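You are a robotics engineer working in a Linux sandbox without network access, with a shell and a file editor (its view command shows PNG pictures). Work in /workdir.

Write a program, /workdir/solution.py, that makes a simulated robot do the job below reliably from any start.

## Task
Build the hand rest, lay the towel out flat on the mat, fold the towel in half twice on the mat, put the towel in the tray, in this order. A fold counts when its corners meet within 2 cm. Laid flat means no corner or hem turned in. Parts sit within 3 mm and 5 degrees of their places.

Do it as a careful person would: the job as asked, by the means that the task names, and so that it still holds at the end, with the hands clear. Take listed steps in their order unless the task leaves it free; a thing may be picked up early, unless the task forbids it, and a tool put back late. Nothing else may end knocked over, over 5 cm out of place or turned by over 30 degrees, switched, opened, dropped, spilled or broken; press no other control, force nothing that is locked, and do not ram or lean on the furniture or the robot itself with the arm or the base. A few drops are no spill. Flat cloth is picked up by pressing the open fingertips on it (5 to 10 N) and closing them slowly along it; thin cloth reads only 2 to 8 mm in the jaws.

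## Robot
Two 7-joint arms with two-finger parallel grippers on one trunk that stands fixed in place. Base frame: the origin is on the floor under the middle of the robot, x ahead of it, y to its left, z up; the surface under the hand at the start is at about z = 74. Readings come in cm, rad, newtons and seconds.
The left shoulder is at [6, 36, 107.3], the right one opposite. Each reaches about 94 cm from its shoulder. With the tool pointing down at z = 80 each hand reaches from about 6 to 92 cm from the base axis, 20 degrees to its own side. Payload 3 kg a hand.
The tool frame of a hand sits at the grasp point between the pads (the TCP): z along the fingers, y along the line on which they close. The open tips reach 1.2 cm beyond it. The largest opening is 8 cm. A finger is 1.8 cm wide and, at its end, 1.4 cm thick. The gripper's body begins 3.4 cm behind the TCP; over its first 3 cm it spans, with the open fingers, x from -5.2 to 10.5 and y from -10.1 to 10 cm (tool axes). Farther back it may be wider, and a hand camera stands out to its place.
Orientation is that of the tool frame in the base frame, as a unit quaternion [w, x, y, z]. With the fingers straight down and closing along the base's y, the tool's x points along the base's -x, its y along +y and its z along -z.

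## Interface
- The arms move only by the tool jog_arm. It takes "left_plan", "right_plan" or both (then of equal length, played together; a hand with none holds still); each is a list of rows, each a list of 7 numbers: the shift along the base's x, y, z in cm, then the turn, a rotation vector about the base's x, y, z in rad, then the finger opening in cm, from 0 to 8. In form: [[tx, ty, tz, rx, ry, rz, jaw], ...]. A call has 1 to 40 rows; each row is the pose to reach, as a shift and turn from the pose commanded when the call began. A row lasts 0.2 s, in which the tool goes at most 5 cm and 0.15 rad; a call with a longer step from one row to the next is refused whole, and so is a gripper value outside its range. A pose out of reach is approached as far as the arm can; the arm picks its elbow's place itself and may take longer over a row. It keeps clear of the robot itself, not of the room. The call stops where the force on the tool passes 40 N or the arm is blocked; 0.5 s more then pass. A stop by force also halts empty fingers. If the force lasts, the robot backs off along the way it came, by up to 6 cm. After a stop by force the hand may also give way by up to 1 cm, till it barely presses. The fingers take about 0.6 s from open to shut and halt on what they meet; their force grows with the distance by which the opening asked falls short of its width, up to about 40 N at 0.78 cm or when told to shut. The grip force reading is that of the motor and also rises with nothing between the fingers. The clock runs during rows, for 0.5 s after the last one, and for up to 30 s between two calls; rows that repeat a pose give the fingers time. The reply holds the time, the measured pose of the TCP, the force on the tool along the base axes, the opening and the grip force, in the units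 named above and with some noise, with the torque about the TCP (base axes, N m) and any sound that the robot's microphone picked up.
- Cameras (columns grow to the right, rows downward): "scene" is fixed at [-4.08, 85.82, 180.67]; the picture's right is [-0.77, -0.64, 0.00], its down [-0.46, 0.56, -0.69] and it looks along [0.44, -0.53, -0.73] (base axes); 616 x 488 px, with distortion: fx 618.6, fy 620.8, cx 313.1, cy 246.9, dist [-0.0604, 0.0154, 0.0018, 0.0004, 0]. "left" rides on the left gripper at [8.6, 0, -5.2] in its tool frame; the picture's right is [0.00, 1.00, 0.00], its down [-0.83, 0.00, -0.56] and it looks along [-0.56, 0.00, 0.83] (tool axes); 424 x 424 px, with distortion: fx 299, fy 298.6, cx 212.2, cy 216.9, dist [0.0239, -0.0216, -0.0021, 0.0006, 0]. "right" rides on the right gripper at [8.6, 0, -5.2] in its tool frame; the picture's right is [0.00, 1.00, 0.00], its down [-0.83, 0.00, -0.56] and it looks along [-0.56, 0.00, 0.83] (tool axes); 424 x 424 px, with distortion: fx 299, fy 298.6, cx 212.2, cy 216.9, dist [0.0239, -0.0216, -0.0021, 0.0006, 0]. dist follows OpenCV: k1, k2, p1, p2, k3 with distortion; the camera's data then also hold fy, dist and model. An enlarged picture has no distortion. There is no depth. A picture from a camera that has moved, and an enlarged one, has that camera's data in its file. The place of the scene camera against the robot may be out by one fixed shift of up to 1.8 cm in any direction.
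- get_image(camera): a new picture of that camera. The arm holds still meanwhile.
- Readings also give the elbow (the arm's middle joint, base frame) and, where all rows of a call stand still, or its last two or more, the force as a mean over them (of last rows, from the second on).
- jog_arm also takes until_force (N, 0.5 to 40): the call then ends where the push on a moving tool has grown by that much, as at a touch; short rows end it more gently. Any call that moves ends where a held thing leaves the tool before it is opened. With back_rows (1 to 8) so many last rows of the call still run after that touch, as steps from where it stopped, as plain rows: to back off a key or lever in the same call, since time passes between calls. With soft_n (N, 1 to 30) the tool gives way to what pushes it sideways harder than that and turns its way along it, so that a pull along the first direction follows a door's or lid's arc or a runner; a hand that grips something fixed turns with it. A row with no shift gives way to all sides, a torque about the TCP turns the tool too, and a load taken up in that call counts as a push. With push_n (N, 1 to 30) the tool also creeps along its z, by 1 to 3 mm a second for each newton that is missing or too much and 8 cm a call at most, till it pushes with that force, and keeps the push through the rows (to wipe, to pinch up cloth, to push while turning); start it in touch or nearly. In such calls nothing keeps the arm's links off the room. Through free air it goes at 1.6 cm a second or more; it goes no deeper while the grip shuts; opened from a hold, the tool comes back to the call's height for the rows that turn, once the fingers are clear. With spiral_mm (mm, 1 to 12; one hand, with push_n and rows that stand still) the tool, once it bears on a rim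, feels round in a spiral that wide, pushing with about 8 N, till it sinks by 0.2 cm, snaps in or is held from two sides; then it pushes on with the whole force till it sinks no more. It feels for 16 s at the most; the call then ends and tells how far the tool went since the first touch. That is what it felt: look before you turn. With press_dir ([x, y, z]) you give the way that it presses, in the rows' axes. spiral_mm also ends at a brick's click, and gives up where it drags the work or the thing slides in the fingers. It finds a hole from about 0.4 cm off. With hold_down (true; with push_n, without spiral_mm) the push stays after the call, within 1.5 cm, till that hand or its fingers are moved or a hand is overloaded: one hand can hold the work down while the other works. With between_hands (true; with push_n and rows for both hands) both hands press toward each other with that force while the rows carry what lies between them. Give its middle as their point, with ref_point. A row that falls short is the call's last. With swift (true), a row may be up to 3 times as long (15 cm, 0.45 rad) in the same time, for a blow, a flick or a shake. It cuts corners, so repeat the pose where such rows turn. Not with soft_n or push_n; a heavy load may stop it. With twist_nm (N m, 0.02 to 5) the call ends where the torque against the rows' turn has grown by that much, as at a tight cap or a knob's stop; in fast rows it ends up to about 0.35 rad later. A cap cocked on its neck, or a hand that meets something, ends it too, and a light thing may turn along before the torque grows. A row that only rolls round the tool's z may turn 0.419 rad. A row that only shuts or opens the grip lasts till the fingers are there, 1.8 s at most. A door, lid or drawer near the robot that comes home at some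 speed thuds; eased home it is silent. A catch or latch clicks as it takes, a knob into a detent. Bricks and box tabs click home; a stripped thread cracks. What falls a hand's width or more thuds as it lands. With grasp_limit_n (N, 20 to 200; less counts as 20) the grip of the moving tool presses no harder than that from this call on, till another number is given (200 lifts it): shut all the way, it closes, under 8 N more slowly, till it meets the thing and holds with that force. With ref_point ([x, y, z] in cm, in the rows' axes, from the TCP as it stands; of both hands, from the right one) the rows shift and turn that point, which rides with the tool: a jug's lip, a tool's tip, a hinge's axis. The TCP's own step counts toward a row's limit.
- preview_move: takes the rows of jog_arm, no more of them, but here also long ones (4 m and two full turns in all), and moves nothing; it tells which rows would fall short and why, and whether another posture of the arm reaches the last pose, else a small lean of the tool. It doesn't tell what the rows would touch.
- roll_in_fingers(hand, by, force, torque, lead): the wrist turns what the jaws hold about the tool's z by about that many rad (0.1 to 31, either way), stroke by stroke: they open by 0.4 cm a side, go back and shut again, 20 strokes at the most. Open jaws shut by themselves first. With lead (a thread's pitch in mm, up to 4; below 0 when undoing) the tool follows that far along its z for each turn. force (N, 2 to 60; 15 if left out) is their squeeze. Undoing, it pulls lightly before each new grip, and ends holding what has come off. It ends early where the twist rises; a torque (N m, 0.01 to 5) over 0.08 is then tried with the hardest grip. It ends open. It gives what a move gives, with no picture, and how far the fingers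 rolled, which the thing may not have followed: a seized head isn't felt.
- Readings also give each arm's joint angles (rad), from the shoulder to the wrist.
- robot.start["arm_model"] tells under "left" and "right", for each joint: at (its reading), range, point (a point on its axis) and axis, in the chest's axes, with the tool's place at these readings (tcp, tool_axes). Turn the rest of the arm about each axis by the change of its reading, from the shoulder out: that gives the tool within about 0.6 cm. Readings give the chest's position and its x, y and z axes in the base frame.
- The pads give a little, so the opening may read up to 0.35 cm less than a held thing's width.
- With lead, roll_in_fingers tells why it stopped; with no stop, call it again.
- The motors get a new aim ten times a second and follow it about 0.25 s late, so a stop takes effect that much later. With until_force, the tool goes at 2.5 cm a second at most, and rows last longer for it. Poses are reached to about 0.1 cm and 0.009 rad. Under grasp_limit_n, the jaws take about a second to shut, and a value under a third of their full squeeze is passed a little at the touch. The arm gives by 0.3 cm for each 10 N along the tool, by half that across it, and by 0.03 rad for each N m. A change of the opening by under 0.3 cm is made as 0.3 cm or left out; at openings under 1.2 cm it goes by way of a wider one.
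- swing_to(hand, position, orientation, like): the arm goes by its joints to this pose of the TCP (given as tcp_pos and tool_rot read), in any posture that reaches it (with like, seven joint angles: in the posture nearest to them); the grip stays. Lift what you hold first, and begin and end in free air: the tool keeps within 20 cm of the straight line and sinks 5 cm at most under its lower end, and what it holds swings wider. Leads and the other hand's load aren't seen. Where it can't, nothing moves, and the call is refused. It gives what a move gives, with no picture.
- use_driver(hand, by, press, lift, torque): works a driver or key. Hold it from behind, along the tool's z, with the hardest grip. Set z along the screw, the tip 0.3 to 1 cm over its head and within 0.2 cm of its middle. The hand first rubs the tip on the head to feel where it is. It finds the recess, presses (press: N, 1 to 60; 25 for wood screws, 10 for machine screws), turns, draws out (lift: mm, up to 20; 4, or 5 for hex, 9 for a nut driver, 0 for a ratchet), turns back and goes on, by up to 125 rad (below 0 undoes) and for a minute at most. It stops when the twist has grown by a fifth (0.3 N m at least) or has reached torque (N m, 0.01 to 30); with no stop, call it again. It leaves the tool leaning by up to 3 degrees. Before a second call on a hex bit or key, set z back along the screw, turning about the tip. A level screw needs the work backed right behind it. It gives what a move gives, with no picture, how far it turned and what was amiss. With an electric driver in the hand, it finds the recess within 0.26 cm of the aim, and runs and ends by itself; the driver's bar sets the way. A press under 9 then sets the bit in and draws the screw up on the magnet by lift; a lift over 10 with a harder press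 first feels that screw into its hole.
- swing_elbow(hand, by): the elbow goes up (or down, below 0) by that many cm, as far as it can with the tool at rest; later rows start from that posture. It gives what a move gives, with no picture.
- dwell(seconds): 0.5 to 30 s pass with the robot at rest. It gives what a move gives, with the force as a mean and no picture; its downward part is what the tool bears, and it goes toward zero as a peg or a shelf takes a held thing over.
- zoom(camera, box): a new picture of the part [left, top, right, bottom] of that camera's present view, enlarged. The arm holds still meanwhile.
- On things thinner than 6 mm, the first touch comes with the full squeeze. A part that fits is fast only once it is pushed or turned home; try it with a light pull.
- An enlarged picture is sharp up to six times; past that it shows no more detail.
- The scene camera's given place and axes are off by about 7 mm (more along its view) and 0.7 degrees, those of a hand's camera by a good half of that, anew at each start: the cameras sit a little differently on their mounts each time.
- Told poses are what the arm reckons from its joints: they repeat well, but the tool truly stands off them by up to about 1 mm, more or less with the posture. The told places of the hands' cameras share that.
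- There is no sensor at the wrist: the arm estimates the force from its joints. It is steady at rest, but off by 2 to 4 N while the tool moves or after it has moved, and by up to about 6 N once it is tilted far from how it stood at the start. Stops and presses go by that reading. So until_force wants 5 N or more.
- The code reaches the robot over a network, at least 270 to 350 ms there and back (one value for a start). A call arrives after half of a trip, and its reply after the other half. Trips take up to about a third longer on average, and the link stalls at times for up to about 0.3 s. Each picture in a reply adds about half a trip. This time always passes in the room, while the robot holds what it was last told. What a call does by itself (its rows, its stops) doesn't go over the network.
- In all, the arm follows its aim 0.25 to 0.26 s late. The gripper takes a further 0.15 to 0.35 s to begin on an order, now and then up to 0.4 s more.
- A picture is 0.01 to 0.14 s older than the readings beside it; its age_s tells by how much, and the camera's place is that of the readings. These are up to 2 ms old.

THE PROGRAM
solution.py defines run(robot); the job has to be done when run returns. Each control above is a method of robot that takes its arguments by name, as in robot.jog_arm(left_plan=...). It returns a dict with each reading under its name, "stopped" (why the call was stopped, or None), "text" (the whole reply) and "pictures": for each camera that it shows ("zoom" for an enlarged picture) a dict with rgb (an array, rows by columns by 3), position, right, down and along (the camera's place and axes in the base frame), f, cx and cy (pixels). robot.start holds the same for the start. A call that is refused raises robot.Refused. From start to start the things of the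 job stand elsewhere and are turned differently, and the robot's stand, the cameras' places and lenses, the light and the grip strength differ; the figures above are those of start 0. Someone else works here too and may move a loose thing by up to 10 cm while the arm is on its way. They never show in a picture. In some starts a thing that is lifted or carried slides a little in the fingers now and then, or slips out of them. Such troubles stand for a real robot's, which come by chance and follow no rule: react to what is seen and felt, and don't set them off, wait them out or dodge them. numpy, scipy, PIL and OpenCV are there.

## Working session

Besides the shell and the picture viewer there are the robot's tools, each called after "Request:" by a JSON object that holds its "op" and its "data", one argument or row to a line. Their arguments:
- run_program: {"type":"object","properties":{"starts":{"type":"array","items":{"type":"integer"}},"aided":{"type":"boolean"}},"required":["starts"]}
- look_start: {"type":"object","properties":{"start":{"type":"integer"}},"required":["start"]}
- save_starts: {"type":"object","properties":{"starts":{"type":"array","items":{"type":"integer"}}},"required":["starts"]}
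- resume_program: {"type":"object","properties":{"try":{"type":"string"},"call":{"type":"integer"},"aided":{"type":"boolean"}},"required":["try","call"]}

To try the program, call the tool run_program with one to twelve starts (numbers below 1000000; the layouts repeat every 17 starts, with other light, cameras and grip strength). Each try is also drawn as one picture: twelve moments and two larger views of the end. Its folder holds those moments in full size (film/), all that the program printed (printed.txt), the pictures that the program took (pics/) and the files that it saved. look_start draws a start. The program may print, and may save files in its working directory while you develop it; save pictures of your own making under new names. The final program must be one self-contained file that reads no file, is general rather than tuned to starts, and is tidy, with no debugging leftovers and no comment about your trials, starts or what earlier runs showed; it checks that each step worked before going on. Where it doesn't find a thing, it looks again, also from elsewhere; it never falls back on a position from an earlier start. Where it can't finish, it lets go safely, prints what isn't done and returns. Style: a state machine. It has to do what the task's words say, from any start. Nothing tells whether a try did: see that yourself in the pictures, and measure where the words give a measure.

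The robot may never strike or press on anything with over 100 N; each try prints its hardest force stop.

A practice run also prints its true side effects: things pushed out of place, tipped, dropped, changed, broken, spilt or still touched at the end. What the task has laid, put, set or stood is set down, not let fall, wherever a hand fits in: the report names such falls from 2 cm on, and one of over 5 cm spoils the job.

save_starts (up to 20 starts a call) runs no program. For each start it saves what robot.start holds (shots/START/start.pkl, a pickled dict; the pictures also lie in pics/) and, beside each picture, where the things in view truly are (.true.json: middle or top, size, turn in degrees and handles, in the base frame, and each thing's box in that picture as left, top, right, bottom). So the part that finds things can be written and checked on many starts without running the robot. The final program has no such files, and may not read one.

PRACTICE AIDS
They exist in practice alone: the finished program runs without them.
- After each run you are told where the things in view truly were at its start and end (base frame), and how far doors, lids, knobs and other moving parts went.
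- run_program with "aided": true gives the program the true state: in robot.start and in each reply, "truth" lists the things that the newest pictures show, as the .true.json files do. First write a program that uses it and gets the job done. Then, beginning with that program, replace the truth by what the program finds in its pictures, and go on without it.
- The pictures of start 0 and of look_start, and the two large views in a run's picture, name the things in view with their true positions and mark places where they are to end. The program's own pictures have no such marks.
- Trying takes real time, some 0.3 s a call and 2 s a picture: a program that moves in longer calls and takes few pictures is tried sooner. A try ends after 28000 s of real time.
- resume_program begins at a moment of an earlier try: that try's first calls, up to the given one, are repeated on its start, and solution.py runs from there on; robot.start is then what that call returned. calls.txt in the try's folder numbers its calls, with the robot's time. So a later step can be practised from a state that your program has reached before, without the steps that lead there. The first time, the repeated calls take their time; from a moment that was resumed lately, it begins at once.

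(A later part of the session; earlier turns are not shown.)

```bash
cd /workdir; ls; cat exp/m2.py; cat exp/m0.py
```

```text
__pycache__
dev.py
exp
final.sh
final_v1.py
final_v2.py
final_v3.py
final_v4.py
lg.sh
m.sh
mk.sh
mont.py
pics
runs
shots
sm.sh
solution.py
src
src_ctx4
src_ctx5
src_ctx6
src_ctx7
start0
tmp
def feel(rig,point):
    rig.travel(3.0,right=[(vec(point,max(rig.pos('right')[2],TABLE+5)) if rig.pos('right')[2]<TABLE+8 else vec(point,TABLE+10),tool_rot(),0.0),(vec(point,TABLE+5),)])
    rig.lower('right',MAT_TOP); z=rig.pos('right')[2]-TIP-MAT_TOP; F=rig.read['right_wrist_force'][2]
    rig.jog({'right':[np.zeros(7)]*8},push_n=6,press_dir=[0,0,-1]); z2=rig.pos('right')[2]-TIP-MAT_TOP; F2=rig.read['right_wrist_force'][2]
    rig.go('right',vec(point,TABLE+5.5),step=1.0)
    return '%.2f/%.1f %.2f/%.1f'%(z,F,z2,F2)
def run(robot):
    bench,rig,D,f=setup(robot); f.towel=bench.on_mat(-8,8); D.state='x'
    o=f.overview('right'); D.ids=np.argsort(own(D)[:,2]); show(D,'start')
    st=f.stack(o,'left',MAT_TOP); print('top',st.top)
    for a,b in ((7,6),(1.5,2),(2,2.5),(3,3.5),(4,2),(2,5),(7,6),(2,2.5)):
        print((a,b),feel(rig,st.top+vec(a,b)@st.axes))
    rig.rise('right',CRUISE); rig.go('right',jaw=8.0); rig.look('right'); show(D,'end')
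    p=st.top; rig.look_at('right',vec(p+(1,-2),75.5),20,-0.6,1.2,vec(p+(1,-2),75.5)+box((-4,4),(-5,5),(-2,3)))
def own(D): return np.array(D.towel()['own_corners'])
def setup(robot):
    st=min(STATES.values(),key=lambda s:abs(s['time']-robot.start['time_s']))
    bench=Bench(robot); bench.mat=vec(st['mat']); bench.mat_measured=True; rig=bench.rig; D=Dev(rig); f=Folder(bench); f.tray=vec(st['tray']); f.towel=bench.on_mat(-1,0); f.note=D.tnote
    for h in HANDS: rig.mount[h],rig.cast[h]=vec(st[h][0]),vec(st[h][1])
    whole=dict(rgb=np.zeros((424,424,3)),f=299.,cx=212.,cy=216.); robot.start['pictures']=dict(left=whole,right=whole)
    return bench,rig,D,f
def show(D,tag):
    if D.towel() is None: D.rig.look('right')
    C=own(D)[D.ids]
    print(tag,'z',' '.join('%.1f'%(z-74) for z in C[:,2]),*(['xy',' '.join('(%.1f %.1f)'%tuple(p[:2]-C[0,:2]) for p in C[1:]),'max3 %.1f'%max(dist(a,b) for a in C for b in C)] if dist(C[0],C[3])<6 else []))
def side_view(rig,p):
    rig.rise('right',CRUISE); rig.go('right',jaw=8.0)
    rig.look_at('right',vec(p[:2]+(1,1),75.5),20,-0.8,1.15,vec(p[:2]+(1.5,1.5),75.5)+box((-4,4),(-4,4),(-2,3)))
def finish(D,f):
    state=f.look_over
    for _ in range(8):
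        D.state=getattr(state,'func',state).__name__; D.log(D.state,D.n)
        if D.state in('lift','unfold','take_pair'): print('->',D.state); return
        name=D.state
        try: state=state()
        except Setback as e: print('setback',e); state=f.recover
        if name.startswith('check') or name=='look_over': show(D,name)
        if state is None: return
```

```bash
cd /workdir; cat src/e_towel.py
```

```text
# ---------------------------------------------------------------- the towel

@dataclass(frozen=True)
class Pinch:
    """A way to pinch cloth up: the outer finger sweeps the edge towards the inner one, which stays put."""
    opening: float
    outside: float
    dip: float
    force: float
    bulk: float
    least: float


ONE_LAYER = Pinch(opening=3.4, outside=0.3, dip=0.4, force=7, bulk=0.6, least=0.12)
FURTHER_IN = Pinch(opening=4.0, outside=-1.2, dip=0.0, force=8, bulk=0.6, least=0.12)
TOP_LAYER = Pinch(opening=3.4, outside=-1.8, dip=0.0, force=6, bulk=0.6, least=0.12)
PEEL = Pinch(opening=3.4, outside=-3.0, dip=0.0, force=6, bulk=0.6, least=0.12)
TWO_LAYERS = Pinch(opening=4.5, outside=0.4, dip=0.9, force=7, bulk=1.6, least=0.52)
PACKET = Pinch(opening=4.3, outside=0.5, dip=1.6, force=6, bulk=2.5, least=0.6)
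BUNCH = Pinch(opening=5.0, outside=2.5, dip=0.0, force=7, bulk=5.0, least=0.12)
# A fold's arc: the share of the way, the height as a share of the way's length, and the hand's lean.
ARC = ((0.04, 0.075, 0), (0.2, 0.265, 0), (0.4, 0.42, 0.1), (0.55, 0.435, 0.2), (0.8, 0.245, 0.4),
       (0.95, 0.075, 0.5), (1, 0, 0.5))
# The second fold takes the inner layer round a shorter bend than the outer one, so the first fold leaves its left
# corner this far ahead and inward of the one below, and its right corner as far the other way.
STAGGER = np.array([0.4, -0.6])
# How far apart the corners may be seen to lie, with room for what is hidden, and how high four flat layers may pile.
MEET = 1.6
PILE = 3.5


def wrist_margin(hand, xy, yaw):
    """How much further the wrist could turn either way, with the upright tool at that place and yaw."""
    return 2.6 - abs(wrap(yaw - bearing(xy[:2] - SHOULDER[hand][:2]) + 0.8 * SIDE[hand]))


def pinch_clearance(xy, yaw, pinch, obstacles):
    """How far the hand stays from the points while it pinches. What lies between the fingers would be taken along."""
    pose = vec(xy[:2], MAT_TOP + 1.4, yaw)
    return min(hand_clearance(pose, share * pinch.opening, obstacles) for share in (0, 0.5, 1))


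def triangulate(corners):
    """The tip of a corner seen from two places, with its height."""
    def tips(z):
        return np.array([c.view.on_plane(c.view.project(at_height(c.tip, MAT_TOP + LAYER)), z) for c in corners])

    heights = np.arange(MAT_TOP + LAYER, TABLE + 6, 0.1)
    return tips(min(heights, key=lambda z: dist(*tips(z)) ** 2 + 0.02 * (z - heights[0]) ** 2))[-1]


class Folder:
    """The states that spread the towel, fold it and put it in the tray."""

    def __init__(self, bench):
        self.bench, self.rig = bench, bench.rig
        self.tray = None
        self.towel = None
        self.holding = {}
        self.lowest = {}
        self.reached = self.begin
        self.retries = 0
        self.misses = 0
        self.lifts = 0
        self.pairs = 0
        self.points = 0

    # ---- what is where

    def leaflet(self):
        """Points of the nearest place at which the leaflet behind the mat may stand."""
        points = place(box((20,), np.arange(-24, 30), np.arange(0, 27)), self.bench.mat)
        points[:, 0] += 0.55 * (points[:, 2] - TABLE)
        return points

    def rim(self):
        edge = np.linspace(-TRAY.length / 2, TRAY.length / 2, 21)
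        ends, top = edge[[0, -1]], (TRAY.height,)
        return place(np.vstack([box(edge, ends, top), box(ends, edge, top)]), self.tray)

    def look_down(self, hand, xy, height=41):
        """A picture from over a place, or from as near to that as the arm comes."""
        self.rig.rise(hand, CRUISE + 5)
        eye = vec(min(xy[0], self.bench.mat[0] + 6), xy[1], TABLE + height)
        self.rig.go(hand, *camera_pose(eye, 0.0, 0.1 + math.atan2(xy[0] - eye[0], height)), 8.0)
        return self.rig.look(hand)

    def find_tray(self):
        self.bench.make_way("right")
        grid = Grid(self.bench.mat[:2] + (-30, -60), self.bench.mat[:2] + (30, 10), 0.5)
        views = []
        for x, y in ((-7, -31), (-3, -22), (-10, -38)):
            views.append(self.look_down("right", self.bench.on_mat(x, y), 36))
            pose = find(views, TRAY, grid, hints=[self.tray] * (self.tray is not None))
            if pose is not None:
                pose = fit(views, TRAY, vec(pose[:2], TABLE, pose[3]))[0]
                self.tray = vec(pose[:3], wrap(pose[3], math.pi / 2))
                self.note("found", TRAY, self.tray, "")
                return
        raise Setback("the tray is not to be seen")

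    def overview(self, hand):
        """The towel's outline, looked for where it last was and then all over the table."""
        self.bench.make_way(hand)
        spots = [self.towel] + [self.bench.on_mat(x, y) for x, y in ((0, 0), (12, -30), (0, 22), (-8, -28))]
        for spot in spots:
            try:
                outline = Outline(self.look_down(hand, spot), spot, 40)
            except Setback:
                continue
            if dist(outline.middle, spot[:2]) > 7 or outline.hidden.any():
                outline = Outline(self.look_down(hand, outline.middle, 43), outline.middle, 40)
            if outline.hidden.any():
                self.bench.park(hand)
                outline = Outline(self.look_down(hand, outline.middle, 45), outline.middle, 40)
            self.towel = outline.middle
            self.note("outline", outline, None, "")
            return outline
        raise Setback("the towel is not to be seen")

    # ---- handling

    def aim(self, hand, edge, inward, pinch, swings=(0.0,)):
        """The cost, closing direction and yaw of the best way for a hand to pinch an edge; None if there is none."""
        options, obstacles = [], np.vstack([self.leaflet(), self.rim()])
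        for swing, face in product(swings, (1, -1)):
            along = heading(bearing(inward) + swing)
            yaw = bearing(along) + face * SIDE[hand] * math.pi / 2
            pos = vec(edge[:2] + along * (pinch.opening / 2 - pinch.outside), MAT_TOP + 1.4)
            margin = wrist_margin(hand, pos, yaw)
            if margin > 0.05 and STRETCH[0] - 0.5 < stretch(hand, pos, tool_rot(yaw)) < STRETCH[1] - 0.5:
                if pinch_clearance(pos, yaw, pinch, obstacles) > 0.4:
                    options.append((abs(swing) + 0.9 * (face < 0) + max(0.0, 0.3 - margin), along, yaw))
        return min(options, key=lambda option: option[0], default=None)

    def aim_at(self, hand, corner, pinch=ONE_LAYER):
        return self.aim(hand, corner.tip, corner.inward, pinch, (0.0, -0.35, 0.35, -0.7, 0.7))

    def pinch(self, hand, edge, inward, yaw, pinch):
        """Presses the open fingertips on the cloth and closes them slowly along it; returns whether it is held."""
        rig, inward3 = self.rig, vec(inward, 0)
        inner = vec(edge[:2], MAT_TOP + pinch.dip) + inward3 * (pinch.opening - pinch.outside)

        def pose(opening):
            opening = max(opening, pinch.bulk)
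            roll = leaning(-inward, min(0.3, math.asin(pinch.dip / (opening + 1.4))))
            return inner + roll @ (UP * TIP - inward3 * opening / 2), roll @ tool_rot(yaw)

        pos, rot = pose(pinch.opening)
        if pinch_clearance(pos, yaw, pinch, self.rim()) < 0:
            return False
        raised = max(edge[2] - MAT_TOP, 0.4)
        rig.rise(hand, pos[2] + raised + 8)
        rig.travel(3.0, **{hand: [(pos + UP * (raised + 8), rot, pinch.opening), (pos + UP * (raised + 3),)]})
        if dist(rig.pos(hand)[:2], pos[:2]) > 0.5:
            raise Setback(f"the {hand} arm falls short")
        if not rig.follow({hand: [(pos - 2 * UP, rot)]}, 0.4, until_force=6):
            raise Setback("the fingers found nothing to press on")
        for _ in range(5):
            opening = min(rig.width(hand), pinch.opening)
            pos, rot = pose(opening)
            steps = [opening] * 3 + list(np.arange(opening - 0.35, 1.19, -0.35)) + [0.0] * 3
            rows = [vec(pose(step)[0] - pos, rotvec(pose(step)[1] @ rot.T), step) for step in steps]
            if not rig.jog({hand: rows}, push_n=pinch.force, press_dir=[0, 0, -1]):
                break
        self.holding[hand] = bearing(inward) - yaw
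        rig.grip(hand, 0.0)
        if rig.squeeze(hand) < 15 and rig.width(hand) > 0.12:
            rig.tighten(hand)
        rig.follow({hand: [(rig.pos(hand) + UP * 1.5 + inward3 * 0.2,)]}, 1.0)
        self.note("pinched", None, rig.pos(hand), (hand, rig.width(hand), rig.squeeze(hand)))
        if rig.width(hand) < pinch.least:
            self.let_go([hand])
        return hand in self.holding

    def pinch_corner(self, hand, corner, pinches=(ONE_LAYER, FURTHER_IN)):
        """Looks at a corner from close by and pinches it, in one way after another till it is held."""
        rig = self.rig
        _, inward, yaw = self.aim_at(hand, corner) or self.aim_at(hand, corner, pinches[0])
        for pinch in pinches:
            rig.rise(hand, CRUISE)
            rig.go(hand, vec(corner.tip + inward, CRUISE), tool_rot(yaw), pinch.opening)
            again = Outline(rig.look(hand), corner.tip, 9).tip_near(corner)
            if again is None:
                raise Setback("the corner is not where it was")
            tip = triangulate([corner, again]) if pinch is pinches[0] else vec(again.tip, MAT_TOP + LAYER)
            self.note("corner", again, tip, hand)
            if self.pinch(hand, tip, inward, yaw, pinch):
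                return
        raise Setback("the pinch did not take the corner")

    def pinch_edge(self, hand, edge, inward, yaw, pinch):
        if not self.pinch(hand, edge, inward, yaw, pinch):
            raise Setback("the pinch did not take the edge")

    def carry(self, step, **ways):
        """Moves hands that hold the towel."""
        stopped = self.rig.follow(ways, step)
        if stopped or any(self.rig.width(hand) < 0.08 for hand in self.holding):
            raise Setback(stopped or "the towel has slipped out")

    def let_go(self, hands=HANDS, opening=4.0, away=(0, 0)):
        """Opens the fingers slowly, so that the pinched edge springs back, and lifts them off."""
        rig, ways = self.rig, {}
        for hand in [hand for hand in hands if hand in self.holding]:
            pos = rig.pos(hand)
            jaws = np.linspace(max(1.2, rig.width(hand) + 0.4), opening, 4)
            ways[hand] = [(None, None, jaw) for jaw in (*jaws, opening)]
            ways[hand] += [(pos + vec(away, 2),), (pos + vec(away, 12),)]
            del self.holding[hand]
        if ways:
            rig.travel(3.0, **ways)

    def facing(self, hand, xy, inward):
        """The yaw at which the pinched cloth leaves the hand in a direction, as it did when it lay."""
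        yaw = bearing(inward) - self.holding[hand]
        return split_rot(hand, tool_rot(yaw if wrist_margin(hand, xy, yaw) > 0.25 else yaw + math.pi))[0]

    def arrive(self, state):
        """Notes the state from which to go on after a setback."""
        if state != self.reached:
            self.reached, self.retries = state, 0

    # ---- spreading

    def begin(self):
        """Readies the right hand's camera, which does most of the looking from here on."""
        self.bench.calibrate("right")
        self.find_tray()
        self.towel = self.bench.on_mat(16, -28)
        return self.look_over

    def look_over(self):
        """Sees how the towel lies, and chooses what brings it nearer to lying flat."""
        self.arrive(self.look_over)
        outline = self.overview("right")
        if lies_flat(outline) and self.well_placed(outline):
            self.lifts = self.pairs = 0
            return partial(self.fold_once, outline)
        pair = self.best_pair(outline)
        if pair:
            return partial(self.take_pair, *pair)
        return partial(self.lift, outline, lambda corner: corner.doubt * (outline.span(corner.tip) < 36))

    def unfold(self):
        """Takes the top layer of a badly folded towel by its corner, to spread it anew."""
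        self.arrive(self.look_over)
        outline = self.overview("right")
        return partial(self.lift, outline, lambda corner: dist(corner.tip, outline.quad()[3].tip), peel=True)

    def well_placed(self, outline):
        """Whether the towel lies wholly on the mat, and far enough from the leaflet for the hands."""
        tips = place(at_height([c.tip for c in outline.quad()], TABLE), invert(self.bench.mat))
        return np.all(np.abs(tips[:, :2]) < (MAT.length / 2, MAT.width / 2)) and tips[:, 0].max() < 15.3

    def best_pair(self, outline):
        """The left and right corner that most likely end one edge of the towel, if the hands can take them."""
        nearly_open = outline.area > 0.72 * TOWEL ** 2
        if self.pairs >= (4 if nearly_open else 1):
            return None
        corners = outline.quad() if nearly_open else [c for c in outline.corners if c.doubt < 1.3]
        options = []
        for left, right in product(corners, repeat=2):
            gap = left.tip - right.tip
            if 24 < np.linalg.norm(gap) < 31 and abs(wrap(bearing(gap) - math.pi / 2)) < 1.1:
                aims = self.aim_at("left", left), self.aim_at("right", right)
                if None not in aims:
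                    cost = min(left.doubt, 3) + min(right.doubt, 3) + 0.3 * (aims[0][0] + aims[1][0])
                    cost += 0.3 * min(outline.stray(left.tip, right.tip), 4) + 0.3 * abs(np.linalg.norm(gap) - TOWEL)
                    options.append((cost, left, right))
        cost, *pair = min(options, key=lambda option: option[0], default=(math.inf,))
        self.note("pair", None, None, (round(cost, 1), nearly_open))
        return pair if cost < (7.0 if nearly_open else 3.5) else None

    def lift(self, outline, doubt, peel=False):
        """Pinches the likeliest corner with the nearer hand, or else the middle of the heap."""
        self.lifts, self.pairs, options = self.lifts + 1, 0, []
        pinches = (PEEL, FURTHER_IN) if peel or self.lifts % 3 == 0 else (ONE_LAYER, FURTHER_IN)
        for hand, corner in product(HANDS, outline.corners):
            aim = self.aim_at(hand, corner, pinches[0])
            if aim and SIDE[hand] * (corner.tip[1] - self.bench.mat[1]) > -18:
                cost = doubt(corner) + 0.2 * aim[0] + dist(corner.tip, SHOULDER[hand][:2]) / 100
                options.append((cost, hand, corner))
        options.sort(key=lambda option: option[0])
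        self.misses += 1
        if options and self.misses % 3:
            _, hand, corner = options[0]
            self.bench.make_way(hand)
            self.pinch_corner(hand, corner, pinches)
        else:
            hand = min(HANDS, key=lambda h: dist(outline.middle, SHOULDER[h][:2]))
            spots = [p + (outline.middle - p) * share for p in outline.points[::15] for share in (0.3, 0.6, 1.0)]
            aims = [(spot, self.aim(hand, spot, vec(0, 1), BUNCH, (0.0, -0.8, 0.8, 1.6))) for spot in spots]
            spot, aim = max((a for a in aims if a[1]), key=lambda a: outline.depth(a[0]), default=(None, None))
            if aim is None:
                raise Setback("the towel is out of reach")
            self.bench.make_way(hand)
            self.pinch_edge(hand, vec(spot, TABLE + 7), *aim[1:], BUNCH)
        return partial(self.trail, hand)

    def trail(self, hand):
        """Lets the towel hang from one hand and draws it down across the mat, which lays its farthest corner bare."""
        rig, side, on_mat = self.rig, SIDE[hand], self.bench.on_mat
        top, pos = TABLE + 44, rig.pos(hand)
        start, end = on_mat(9, -16 * side, top), on_mat(-8, 22 * side, TABLE + 6.5)
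        lane = unit((end - start)[:2])
        rot = leaning(lane, 0.4) @ tool_rot(self.facing(hand, end, -lane))
        over = vec(min(pos[0], start[0]), pos[1], top)
        self.carry(3.0, **{hand: [(vec(pos[:2], max(pos[2], CRUISE + 4)),), (over, rot), (start,)]})
        self.towel = on_mat(0, 0)
        self.carry(2.0, **{hand: [(start,)] * 4 + [(start + vec(lane * 8, -5),), (end,)]})
        self.misses = 0
        return partial(self.regrasp, hand)

    def from_held(self, hand):
        """The outline of the towel while a hand holds it, and its corners that may be next to the held one."""
        free, held = OTHER[hand], self.rig.pos(hand)[:2]
        outline = Outline(self.look_down(free, self.bench.on_mat(0, -3 * SIDE[hand]), 43), self.towel, 40)
        self.note("outline", outline, held, np.linalg.norm(outline.points - held, axis=1).max())
        return outline, [c for c in outline.corners if 24.5 < dist(c.tip, held) < 30.5
                         and SIDE[hand] * (held - c.tip)[1] > 6 and self.aim_at(free, c)]

    def regrasp(self, hand):
        """With a corner in hand, takes a second one; with any other point, changes to a corner."""
        free, held = OTHER[hand], self.rig.pos(hand)[:2]
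        outline, neighbours = self.from_held(hand)
        tail = outline.farthest(np.linalg.norm(outline.points - held, axis=1))
        if dist(tail.tip, held) < 33 or not self.aim_at(free, tail):
            self.bench.park(free)
            self.carry(2.0, **{hand: [(vec(held, TABLE + 5), tool_rot(self.rig.yaw(hand)))]})
            self.let_go()
            return partial(self.lift, self.overview(free), lambda c: 0.4 * min(c.doubt, 3) - 0.3 * dist(c.tip, held))
        if neighbours and neighbours[0].doubt < 1.0:
            self.pinch_corner(free, neighbours[0])
            return partial(self.lay_out, neighbours[0].inward)
        self.pinch_corner(free, tail)
        return partial(self.lay_triangle, free)

    def lay_triangle(self, keeper):
        """Hangs the towel by two opposite corners and lays it down doubled, the other two corners at its point."""
        on_mat = self.bench.on_mat
        half = self.hang(on_mat(10, 2, TABLE + 27), 19.3, 0)
        path = ((10, 23), (5, 19), (-8, 5), (-11, 4))
        self.carry(2.0, **{h: [(on_mat(x, 2 + SIDE[h] * half, TABLE + z),) for x, z in path] for h in HANDS})
        self.towel = on_mat(-3, 2)
        self.let_go([OTHER[keeper]])
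        return partial(self.take_point, keeper)

    def take_point(self, hand):
        """Pinches the upper of the two corners at the triangle's point."""
        free, held, ahead = OTHER[hand], self.rig.pos(hand)[:2], heading(self.bench.mat[3])
        outline, neighbours = self.from_held(hand)
        point = max(neighbours, key=lambda c: c.tip @ ahead - 1.5 * c.doubt, default=None)
        if point is None or (point.tip - held) @ ahead < 10:
            point = outline.farthest(outline.points @ ahead)
        if not (22 < dist(point.tip, held) < 31 and (point.tip - held) @ ahead > 10 and self.aim_at(free, point)):
            self.bench.park(free)
            return partial(self.trail, hand)
        self.points += 1
        self.pinch_corner(free, point, (TOP_LAYER, ONE_LAYER) if self.points % 2 else (ONE_LAYER, TOP_LAYER))
        if self.rig.width(free) > 0.68:
            self.let_go([free])
            self.pinch_corner(free, point, [TOP_LAYER])
        return partial(self.lay_out, point.inward)

    def take_pair(self, left, right):
        """Takes both ends of an edge."""
        self.pairs += 1
        self.bench.make_way("left")
        self.pinch_corner("left", left)
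        self.pinch_corner("right", right)
        return partial(self.lay_out, left.inward + right.inward)

    def hang(self, middle, half, way):
        """Lifts the towel and draws it taut between the hands, to half each side of a point or as far as it gives."""
        rig = self.rig
        gap = (rig.pos("left") - rig.pos("right"))[:2]
        start = (rig.pos("left") + rig.pos("right"))[:2] / 2
        slack = min(np.linalg.norm(gap) / 2, half - 0.8)
        path = np.linspace(vec(start, CRUISE - 5), vec(0.7 * middle[:2] + 0.3 * start, middle[2] + 2), 9)
        angles = np.linspace(bearing(gap), math.pi / 2, 9)
        ways = {}
        for hand, side in SIDE.items():
            last = self.facing(hand, self.bench.on_mat(0, half * side), vec(-way, -side))
            yaws = np.linspace(rig.yaw(hand), last, 9)
            ways[hand] = [(at + side * slack * vec(heading(angle), 0), tool_rot(yaw))
                          for at, angle, yaw in zip(path, angles, yaws)] + [(middle + vec(0, side * slack, 0),)]
        self.carry(3.0, **ways)
        taut = rig.follow({h: [(middle + vec(0, SIDE[h] * half, 0),)] for h in HANDS}, 0.3, until_force=6)
        half = dist(rig.pos("left"), rig.pos("right")) / 2 - (0.4 if taut else 0.0)
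        self.note("hang", None, vec(way, slack, half, rig.width("left"), rig.width("right")), taut is not None)
        return half

    def lay_out(self, inward):
        """Hangs the towel by one edge and draws it onto the mat, the same face up as before."""
        rig, on_mat = self.rig, self.bench.on_mat
        way = np.sign(across((rig.pos("left") - rig.pos("right"))[:2]) @ inward)
        half = self.hang(on_mat(-1.2 - 17.5 * way, 0.8, TABLE + 32), 13.3, way)
        path = [(-1.2 + x * way, TABLE + z) for x, z in ((-17.5, 30), (-11, 26), (9, 5), (13.2, 3.5))]
        self.carry(2.0, **{h: [(on_mat(x, 0.8 + SIDE[h] * half, z),) for x, z in path] for h in HANDS})
        self.towel = on_mat(-1, 0)
        self.let_go()
        return self.look_over

    # ---- folding

    def fold_over(self, goals, along):
        """Takes the pinched edge in an arc to where it is to lie, and lets go."""
        ways = {}
        for hand, goal in goals.items():
            start, yaw = self.rig.pos(hand), self.rig.yaw(hand)
            ways[hand] = [(start + (goal - start) * share + UP * height * dist(start, goal),
                           leaning(along, lean) @ tool_rot(yaw)) for share, height, lean in ARC]
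        self.carry(2.0, **ways)
        self.let_go(HANDS, 3.5, 2 * along)

    def stack(self, outline, side, floor):
        """Looks straight down on the layers at the folded towel's near left or near right corner."""
        near_right, far_right, far_left, near_left = (corner.tip for corner in outline.quad())
        ahead = unit(far_right - near_right + across(far_right - far_left))
        axes, corner = np.array([ahead, -SIDE[side] * across(ahead)]), near_left if side == "left" else near_right
        middle = vec(corner + vec(6, 6) @ axes, floor + 1.5)
        self.rig.rise("right", CRUISE)
        self.rig.go("right", jaw=8.0)
        view = self.rig.look_at("right", vec(corner + vec(2, 2) @ axes, middle[2]), 30,
                                around=middle + box((-11, 11), (-11, 11), (0,)))
        return Stack(Outline(view, middle, 11, floor + 1.2), axes)

    def piled(self, stack, floor):
        """How high the corners are piled, seen from the side of the fold. A hem rolled up inside adds to it."""
        foot = vec(stack.top + 0.8 * stack.axes[0], floor)
        view = self.rig.look_at("right", foot + 2 * UP, 26, bearing(-stack.axes[1]), 0.85)
        height = 0.1 * np.nansum(view.sample(foot + np.arange(0, 7, 0.1)[:, None] * UP, "purple"))
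        self.note("piled", None, floor, height)
        return height

    def nudge(self, point, shift):
        """Draws the top layer along under the closed fingertips."""
        rig = self.rig
        rig.travel(3.0, right=[(vec(point, TABLE + 10), tool_rot(), 0.0), (vec(point, TABLE + 5),)])
        if not rig.lower("right", MAT_TOP):
            raise Setback("the fingers found nothing to press on")
        start = rig.pos("right") + 0.12 * UP
        end = start + vec(shift, 0)
        rig.travel(0.5, right=[(start,), (start,), (end,), (end,), (end + UP,)])

    def align(self, outline, side, offset):
        """Nudges the top corner to its place over the lowest one; returns the stack if its corners then meet."""
        for tries in range(3):
            stack = self.stack(outline, side, MAT_TOP)
            way = self.lowest[side] + offset @ stack.axes - stack.top
            self.note("stack", stack, way, (side, tries, stack.spread(self.lowest[side])))
            if tries == 2 or not 0.5 < np.linalg.norm(way) < 4:
                break
            self.nudge(stack.top + vec(3, 3.5) @ stack.axes, way)
        return stack if stack.spread(self.lowest[side]) < MEET + 0.3 * np.linalg.norm(offset) else None

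    def fold_once(self, outline):
        """Lays the far edge on the near one, with both hands."""
        near_right, far_right, far_left, near_left = (corner.tip for corner in outline.quad())
        hem = unit(far_left - far_right)
        along, goals = across(hem), {}
        self.bench.make_way("left")
        for hand, far, near in (("left", far_left, near_left), ("right", far_right, near_right)):
            inset = -SIDE[hand] * 2.4 * hem
            yaw = bearing(along) + SIDE[hand] * math.pi / 2
            self.pinch_edge(hand, vec(far + inset, MAT_TOP), along, yaw, ONE_LAYER)
            goals[hand] = vec(near + inset - 2.4 * along + 0.8 * STAGGER @ [-SIDE[hand] * along, -hem], MAT_TOP + 3.1)
            self.lowest[hand] = near - 0.2 * along
        self.fold_over(goals, along)
        self.towel = (3 * (near_left + near_right) + far_left + far_right) / 8
        return self.check_once

    def check_once(self):
        """Both pairs of corners have to meet."""
        self.arrive(self.check_once)
        outline = self.overview("right")
        if has_sides(outline, 14.8, 30.1) and all(self.align(outline, side, SIDE[side] * STAGGER) for side in HANDS):
            return self.fold_twice
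        return self.unfold

    def fold_twice(self):
        """Lays the right end on the left one, so that the fold faces the tray."""
        near_right, far_right, far_left, near_left = (corner.tip for corner in self.overview("right").quad())
        left, right = (near_left + far_left) / 2, (near_right + far_right) / 2
        along = unit(left - right)
        self.pinch_edge("right", vec(right, MAT_TOP + LAYER), along, bearing(along) - math.pi / 2, TWO_LAYERS)
        self.fold_over({"right": vec(left - 3.3 * along + 0.5 * across(along), MAT_TOP + 4.4)}, along)
        self.towel = (3 * left + right) / 4
        return self.check_twice

    def check_twice(self):
        """All four corners have to meet, with nothing rolled up between the layers."""
        self.arrive(self.check_twice)
        outline = self.overview("right")
        if not has_sides(outline, 15.2, 15.2):
            return self.check_once
        stack = self.align(outline, "left", vec(0.2, -0.15))
        return self.stow if stack and self.piled(stack, MAT_TOP) < PILE else self.unfold

    def stow(self):
        """Takes the folded towel by its fold, which leaves the corners alone, and draws it over the tray's rim."""
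        rig, hand = self.rig, "right"
        self.find_tray()
        near, far = (corner.tip for corner in self.overview(hand).quad()[:2])
        aim = self.aim(hand, (near + far) / 2, across(unit(far - near)), PACKET)
        if aim is None:
            raise Setback("the folded towel is out of reach")
        _, inward, yaw = aim
        self.pinch_edge(hand, vec((near + far) / 2, MAT_TOP + 4 * LAYER), inward, yaw, PACKET)
        self.arrive(self.check_stowed)
        swing = wrap(self.tray[3] - bearing(inward), math.pi / 2)
        back, floor = vec(heading(bearing(inward) + swing), 0), vec(self.tray[:2], TRAY_FLOOR)
        way = [(floor + x * back + z * UP, tool_rot(yaw + swing)) for x, z in ((13, 6), (-4.2, 6), (-5, 3.2))]
        self.carry(1.5, **{hand: [(vec(rig.pos(hand)[:2], TRAY_FLOOR + 6),)] + way})
        self.towel = self.tray[:2]
        self.let_go(HANDS, 4.5)
        return self.check_stowed

    def check_stowed(self):
        """The towel has to lie within the tray's rim, with its corners still together."""
        self.find_tray()
        outline = self.overview("right")
        off = self.tray[:2] - outline.middle
        reach = np.abs(place(at_height(outline.points, TABLE), invert(self.tray))[:, :2]).max()
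        self.note("tray", None, off, reach)
        if not has_sides(outline, 15.2, 15.2):
            return self.unfold
        if np.linalg.norm(off) > 7:
            return self.stow
        if reach > TRAY.width / 2:
            self.nudge(outline.middle, off)
            raise Setback("the towel lay on the tray's rim")
        stack = self.stack(outline, "left", TRAY_FLOOR)
        self.note("stack", stack, vec(0, 0), ("left", 0, stack.spread()))
        return None if stack.spread() < MEET and self.piled(stack, TRAY_FLOOR) < PILE else self.unfold

    def recover(self):
        """Lays down what the hands hold, clears the view and goes back to the last check."""
        rig = self.rig
        self.retries += 1
        held = [hand for hand in self.holding if rig.width(hand) > 0.08]
        if held and rig.pos(held[0])[2] > TABLE + 8:
            middle = np.mean([rig.pos(hand) for hand in self.holding], 0)
            shift = self.bench.on_mat(-4, 0, TABLE + 8) - middle
            rig.follow({hand: [(rig.pos(hand) + shift, tool_rot(rig.yaw(hand)))] for hand in self.holding}, 2.0)
            self.towel = self.bench.on_mat(0, 0)
        self.let_go()
        for hand in HANDS:
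            self.bench.park(hand)
        return self.unfold if self.retries > 3 and self.steps_done() else self.reached

    def steps_done(self):
        """How many of the towel's steps have passed their checks."""
        return {self.check_once: 1, self.check_twice: 2, self.check_stowed: 3}.get(self.reached, 0)

    def note(self, *a):
        pass
```

Request:
{"op": "resume_program", "data": {
  "try": "055_start156",
  "call": 359,
  "aided": true
}}

```text
start 156: the program ran to its end; ended at 913 s after 42 calls; force stops 0; side effects: none; picture: runs/056_start156/film.png
truly, at the start (base frame, cm): hand rest foot middle [66.9, 39.7, 75.4], turned 82.0 degrees; hand rest leg middle [38.4, 39.9, 77.1], turned -93.0 degrees; hand rest leg middle [36.8, 35.4, 77.1], turned -175.0 degrees; hand rest cradle middle [45.4, 37.9, 75.3], turned -96.0 degrees; hand rest cushion middle [56.2, 36.3, 75.5], turned -92.0 degrees; towel middle [66.9, -26.7, 76.4], its own corners [[60.0, -35.4, 74.3], [61.4, -26.7, 75.2], [66.8, -13.1, 74.9], [80.4, -33.0, 74.3]], 36% lying open; mat top [53.5, 7.4, 74.2], turned 90.0 degrees; tray top [50.4, -22.8, 74.4], turned -89.0 degrees; tray middle [50.4, -22.8, 75.1], turned -89.0 degrees; hand rest leaflet middle [91.6, 23.4, 87.3], turned -90.0 degrees
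truly, at the end (base frame, cm): hand rest foot middle [62.6, 45.5, 75.4], turned 18.0 degrees; hand rest leg middle [69.0, 47.6, 78.5], turned 163.0 degrees; hand rest leg middle [56.1, 43.3, 78.5], turned 123.0 degrees; hand rest cradle middle [62.6, 45.5, 81.7], turned -162.0 degrees; hand rest cushion middle [62.6, 45.6, 83.7], turned -162.0 degrees; towel middle [44.2, 15.9, 75.4], its own corners [[37.5, 23.5, 75.1], [42.5, 20.6, 75.6], [37.1, 22.0, 75.9], [37.5, 22.8, 74.5]], 27% lying open; mat top [53.5, 7.4, 74.2], turned 90.0 degrees; tray top [51.4, -21.8, 74.4], turned -89.0 degrees
truly, parts that move: light switch rocker turns from -7 (shut) to 7 (open) degrees: 7 at the start, 7 to 7 on the way, 7 at the end
start z 0.5 1.2 1.6 2.5 xy (0.0 0.7) (4.9 -2.2) (0.0 -0.4) max3 5.7
top [37.7  22.53]
(7, 6) 1.47/2.5 1.36/5.6
(1.5, 2) 1.57/5.5 1.53/5.7
(2, 2.5) 1.70/4.3 1.61/5.9
(3, 3.5) 1.71/5.1 1.67/6.2
(4, 2) 1.66/3.1 1.59/5.6
(2, 5) 1.70/3.9 1.59/5.6
(7, 6) 1.51/2.8 1.35/5.6
(2, 2.5) 1.76/2.6 1.62/5.8
end z 0.5 1.1 1.6 1.9 xy (0.0 0.7) (5.0 -2.2) (-0.4 -0.8) max3 5.8
```

Request:
{"op": "resume_program", "data": {
  "try": "055_start139",
  "call": 327,
  "aided": true
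}}

```text
start 139: the program ran to its end; ended at 803 s after 42 calls; force stops 0; side effects: none; picture: runs/057_start139/film.png
truly, at the start (base frame, cm): hand rest foot middle [66.9, 39.7, 75.4], turned 82.0 degrees; hand rest leg middle [38.4, 39.9, 77.1], turned -93.0 degrees; hand rest leg middle [36.8, 35.4, 77.1], turned -175.0 degrees; hand rest cradle middle [45.4, 37.9, 75.3], turned -96.0 degrees; hand rest cushion middle [56.2, 36.3, 75.5], turned -92.0 degrees; towel middle [66.9, -26.7, 76.4], its own corners [[60.0, -35.4, 74.3], [61.4, -26.7, 75.2], [66.8, -13.1, 74.9], [80.4, -33.0, 74.3]], 36% lying open; mat top [53.5, 7.4, 74.2], turned 90.0 degrees; tray top [50.4, -22.8, 74.4], turned -89.0 degrees; tray middle [50.4, -22.8, 75.1], turned -89.0 degrees
truly, at the end (base frame, cm): hand rest foot middle [62.2, 45.4, 75.4], turned 18.0 degrees; hand rest leg middle [68.7, 47.6, 78.5], turned 162.0 degrees; hand rest leg middle [55.8, 43.3, 78.5], turned 123.0 degrees; hand rest cradle middle [62.2, 45.5, 81.7], turned -162.0 degrees; hand rest cushion middle [62.1, 45.5, 83.7], turned -162.0 degrees; towel middle [45.5, 16.5, 75.4], its own corners [[38.4, 24.1, 75.7], [38.5, 22.8, 77.0], [38.7, 23.0, 74.5], [38.5, 23.7, 75.1]], 27% lying open; mat top [53.5, 7.4, 74.2], turned 90.0 degrees; tray top [50.7, -22.7, 74.4], turned -89.0 degrees
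start z 0.5 1.1 1.6 2.8 xy (-0.3 0.7) (-0.3 1.0) (0.2 -0.1) max3 2.3
top [39.04 23.11]
(7, 6) 1.47/3.7 1.31/6.1
(1.5, 2) 1.51/3.3 1.34/6.1
(2, 2.5) 1.56/3.3 1.37/6.2
(3, 3.5) 1.53/3.4 1.40/5.8
(4, 2) 1.52/2.5 1.34/5.9
(2, 5) 1.53/3.4 1.39/5.4
(7, 6) 1.44/3.8 1.33/5.7
(2, 2.5) 1.55/3.2 1.40/5.7
end z 0.5 1.1 1.7 3.0 xy (-0.2 0.7) (-0.3 1.1) (-0.2 -0.2) max3 2.5
```

Request:
{"op": "resume_program", "data": {
  "try": "055_start138",
  "call": 334,
  "aided": true
}}

```text
start 138: the program ran to its end; ended at 806 s after 42 calls; force stops 0; side effects: none; picture: runs/058_start138/film.png
truly, at the start (base frame, cm): hand rest foot middle [59.9, 25.0, 75.4], turned -85.0 degrees; hand rest leg middle [29.7, 30.0, 77.1], turned -113.0 degrees; hand rest leg middle [32.2, 13.2, 77.1], turned -89.0 degrees; hand rest cradle middle [39.5, 26.4, 75.3], turned 110.0 degrees; hand rest cushion middle [51.1, 25.8, 75.5], turned -90.0 degrees; towel middle [69.5, -41.5, 76.1], its own corners [[63.6, -51.1, 77.2], [67.3, -39.6, 74.3], [63.7, -37.3, 74.5], [76.0, -46.3, 77.4]], 27% lying open; mat top [48.5, -7.6, 74.2], turned 90.0 degrees; tray top [41.7, -38.3, 74.4], turned -96.0 degrees; hand rest leaflet middle [79.3, 1.2, 87.3], turned -86.0 degrees; tray middle [41.7, -38.3, 75.1], turned -96.0 degrees; light switch rocker middle [98.4, 20.0, 119.3], turned to 7.0 degrees (shut -7.0, open 7.0)
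truly, at the end (base frame, cm): hand rest foot middle [57.3, 30.4, 75.4], turned -162.0 degrees; hand rest leg middle [63.8, 32.6, 78.5], turned 174.0 degrees; hand rest leg middle [50.9, 28.3, 78.5], turned -164.0 degrees; hand rest cradle middle [57.3, 30.4, 81.7], turned 19.0 degrees; hand rest cushion middle [57.2, 30.4, 83.7], turned -161.0 degrees; towel middle [40.2, 2.2, 75.4], its own corners [[33.9, 9.6, 74.6], [34.0, 10.3, 75.5], [34.1, 10.3, 76.1], [33.8, 9.2, 76.6]], 27% lying open; mat top [48.5, -7.6, 74.2], turned 90.0 degrees; tray top [41.7, -38.3, 74.4], turned -96.0 degrees
truly, parts that move: light switch rocker turns from -7 (shut) to 7 (open) degrees: 7 at the start, 7 to 7 on the way, 7 at the end
start z 0.6 1.5 2.1 2.6 xy (0.1 0.6) (0.1 0.6) (0.1 -0.5) max3 2.1
top [34.12  9.  ]
(7, 6) 1.54/3.9 1.39/6.0
(1.5, 2) 1.62/4.3 1.50/5.6
(2, 2.5) 1.56/3.0 1.45/6.1
(3, 3.5) 1.56/3.5 1.43/5.0
(4, 2) 1.55/4.7 1.45/6.3
(2, 5) 1.53/4.3 1.39/6.5
(7, 6) 1.45/5.7 1.44/5.8
(2, 2.5) 1.57/3.8 1.44/6.4
end z 0.6 1.5 2.1 2.6 xy (0.1 0.7) (0.2 0.7) (-0.1 -0.4) max3 2.0
```

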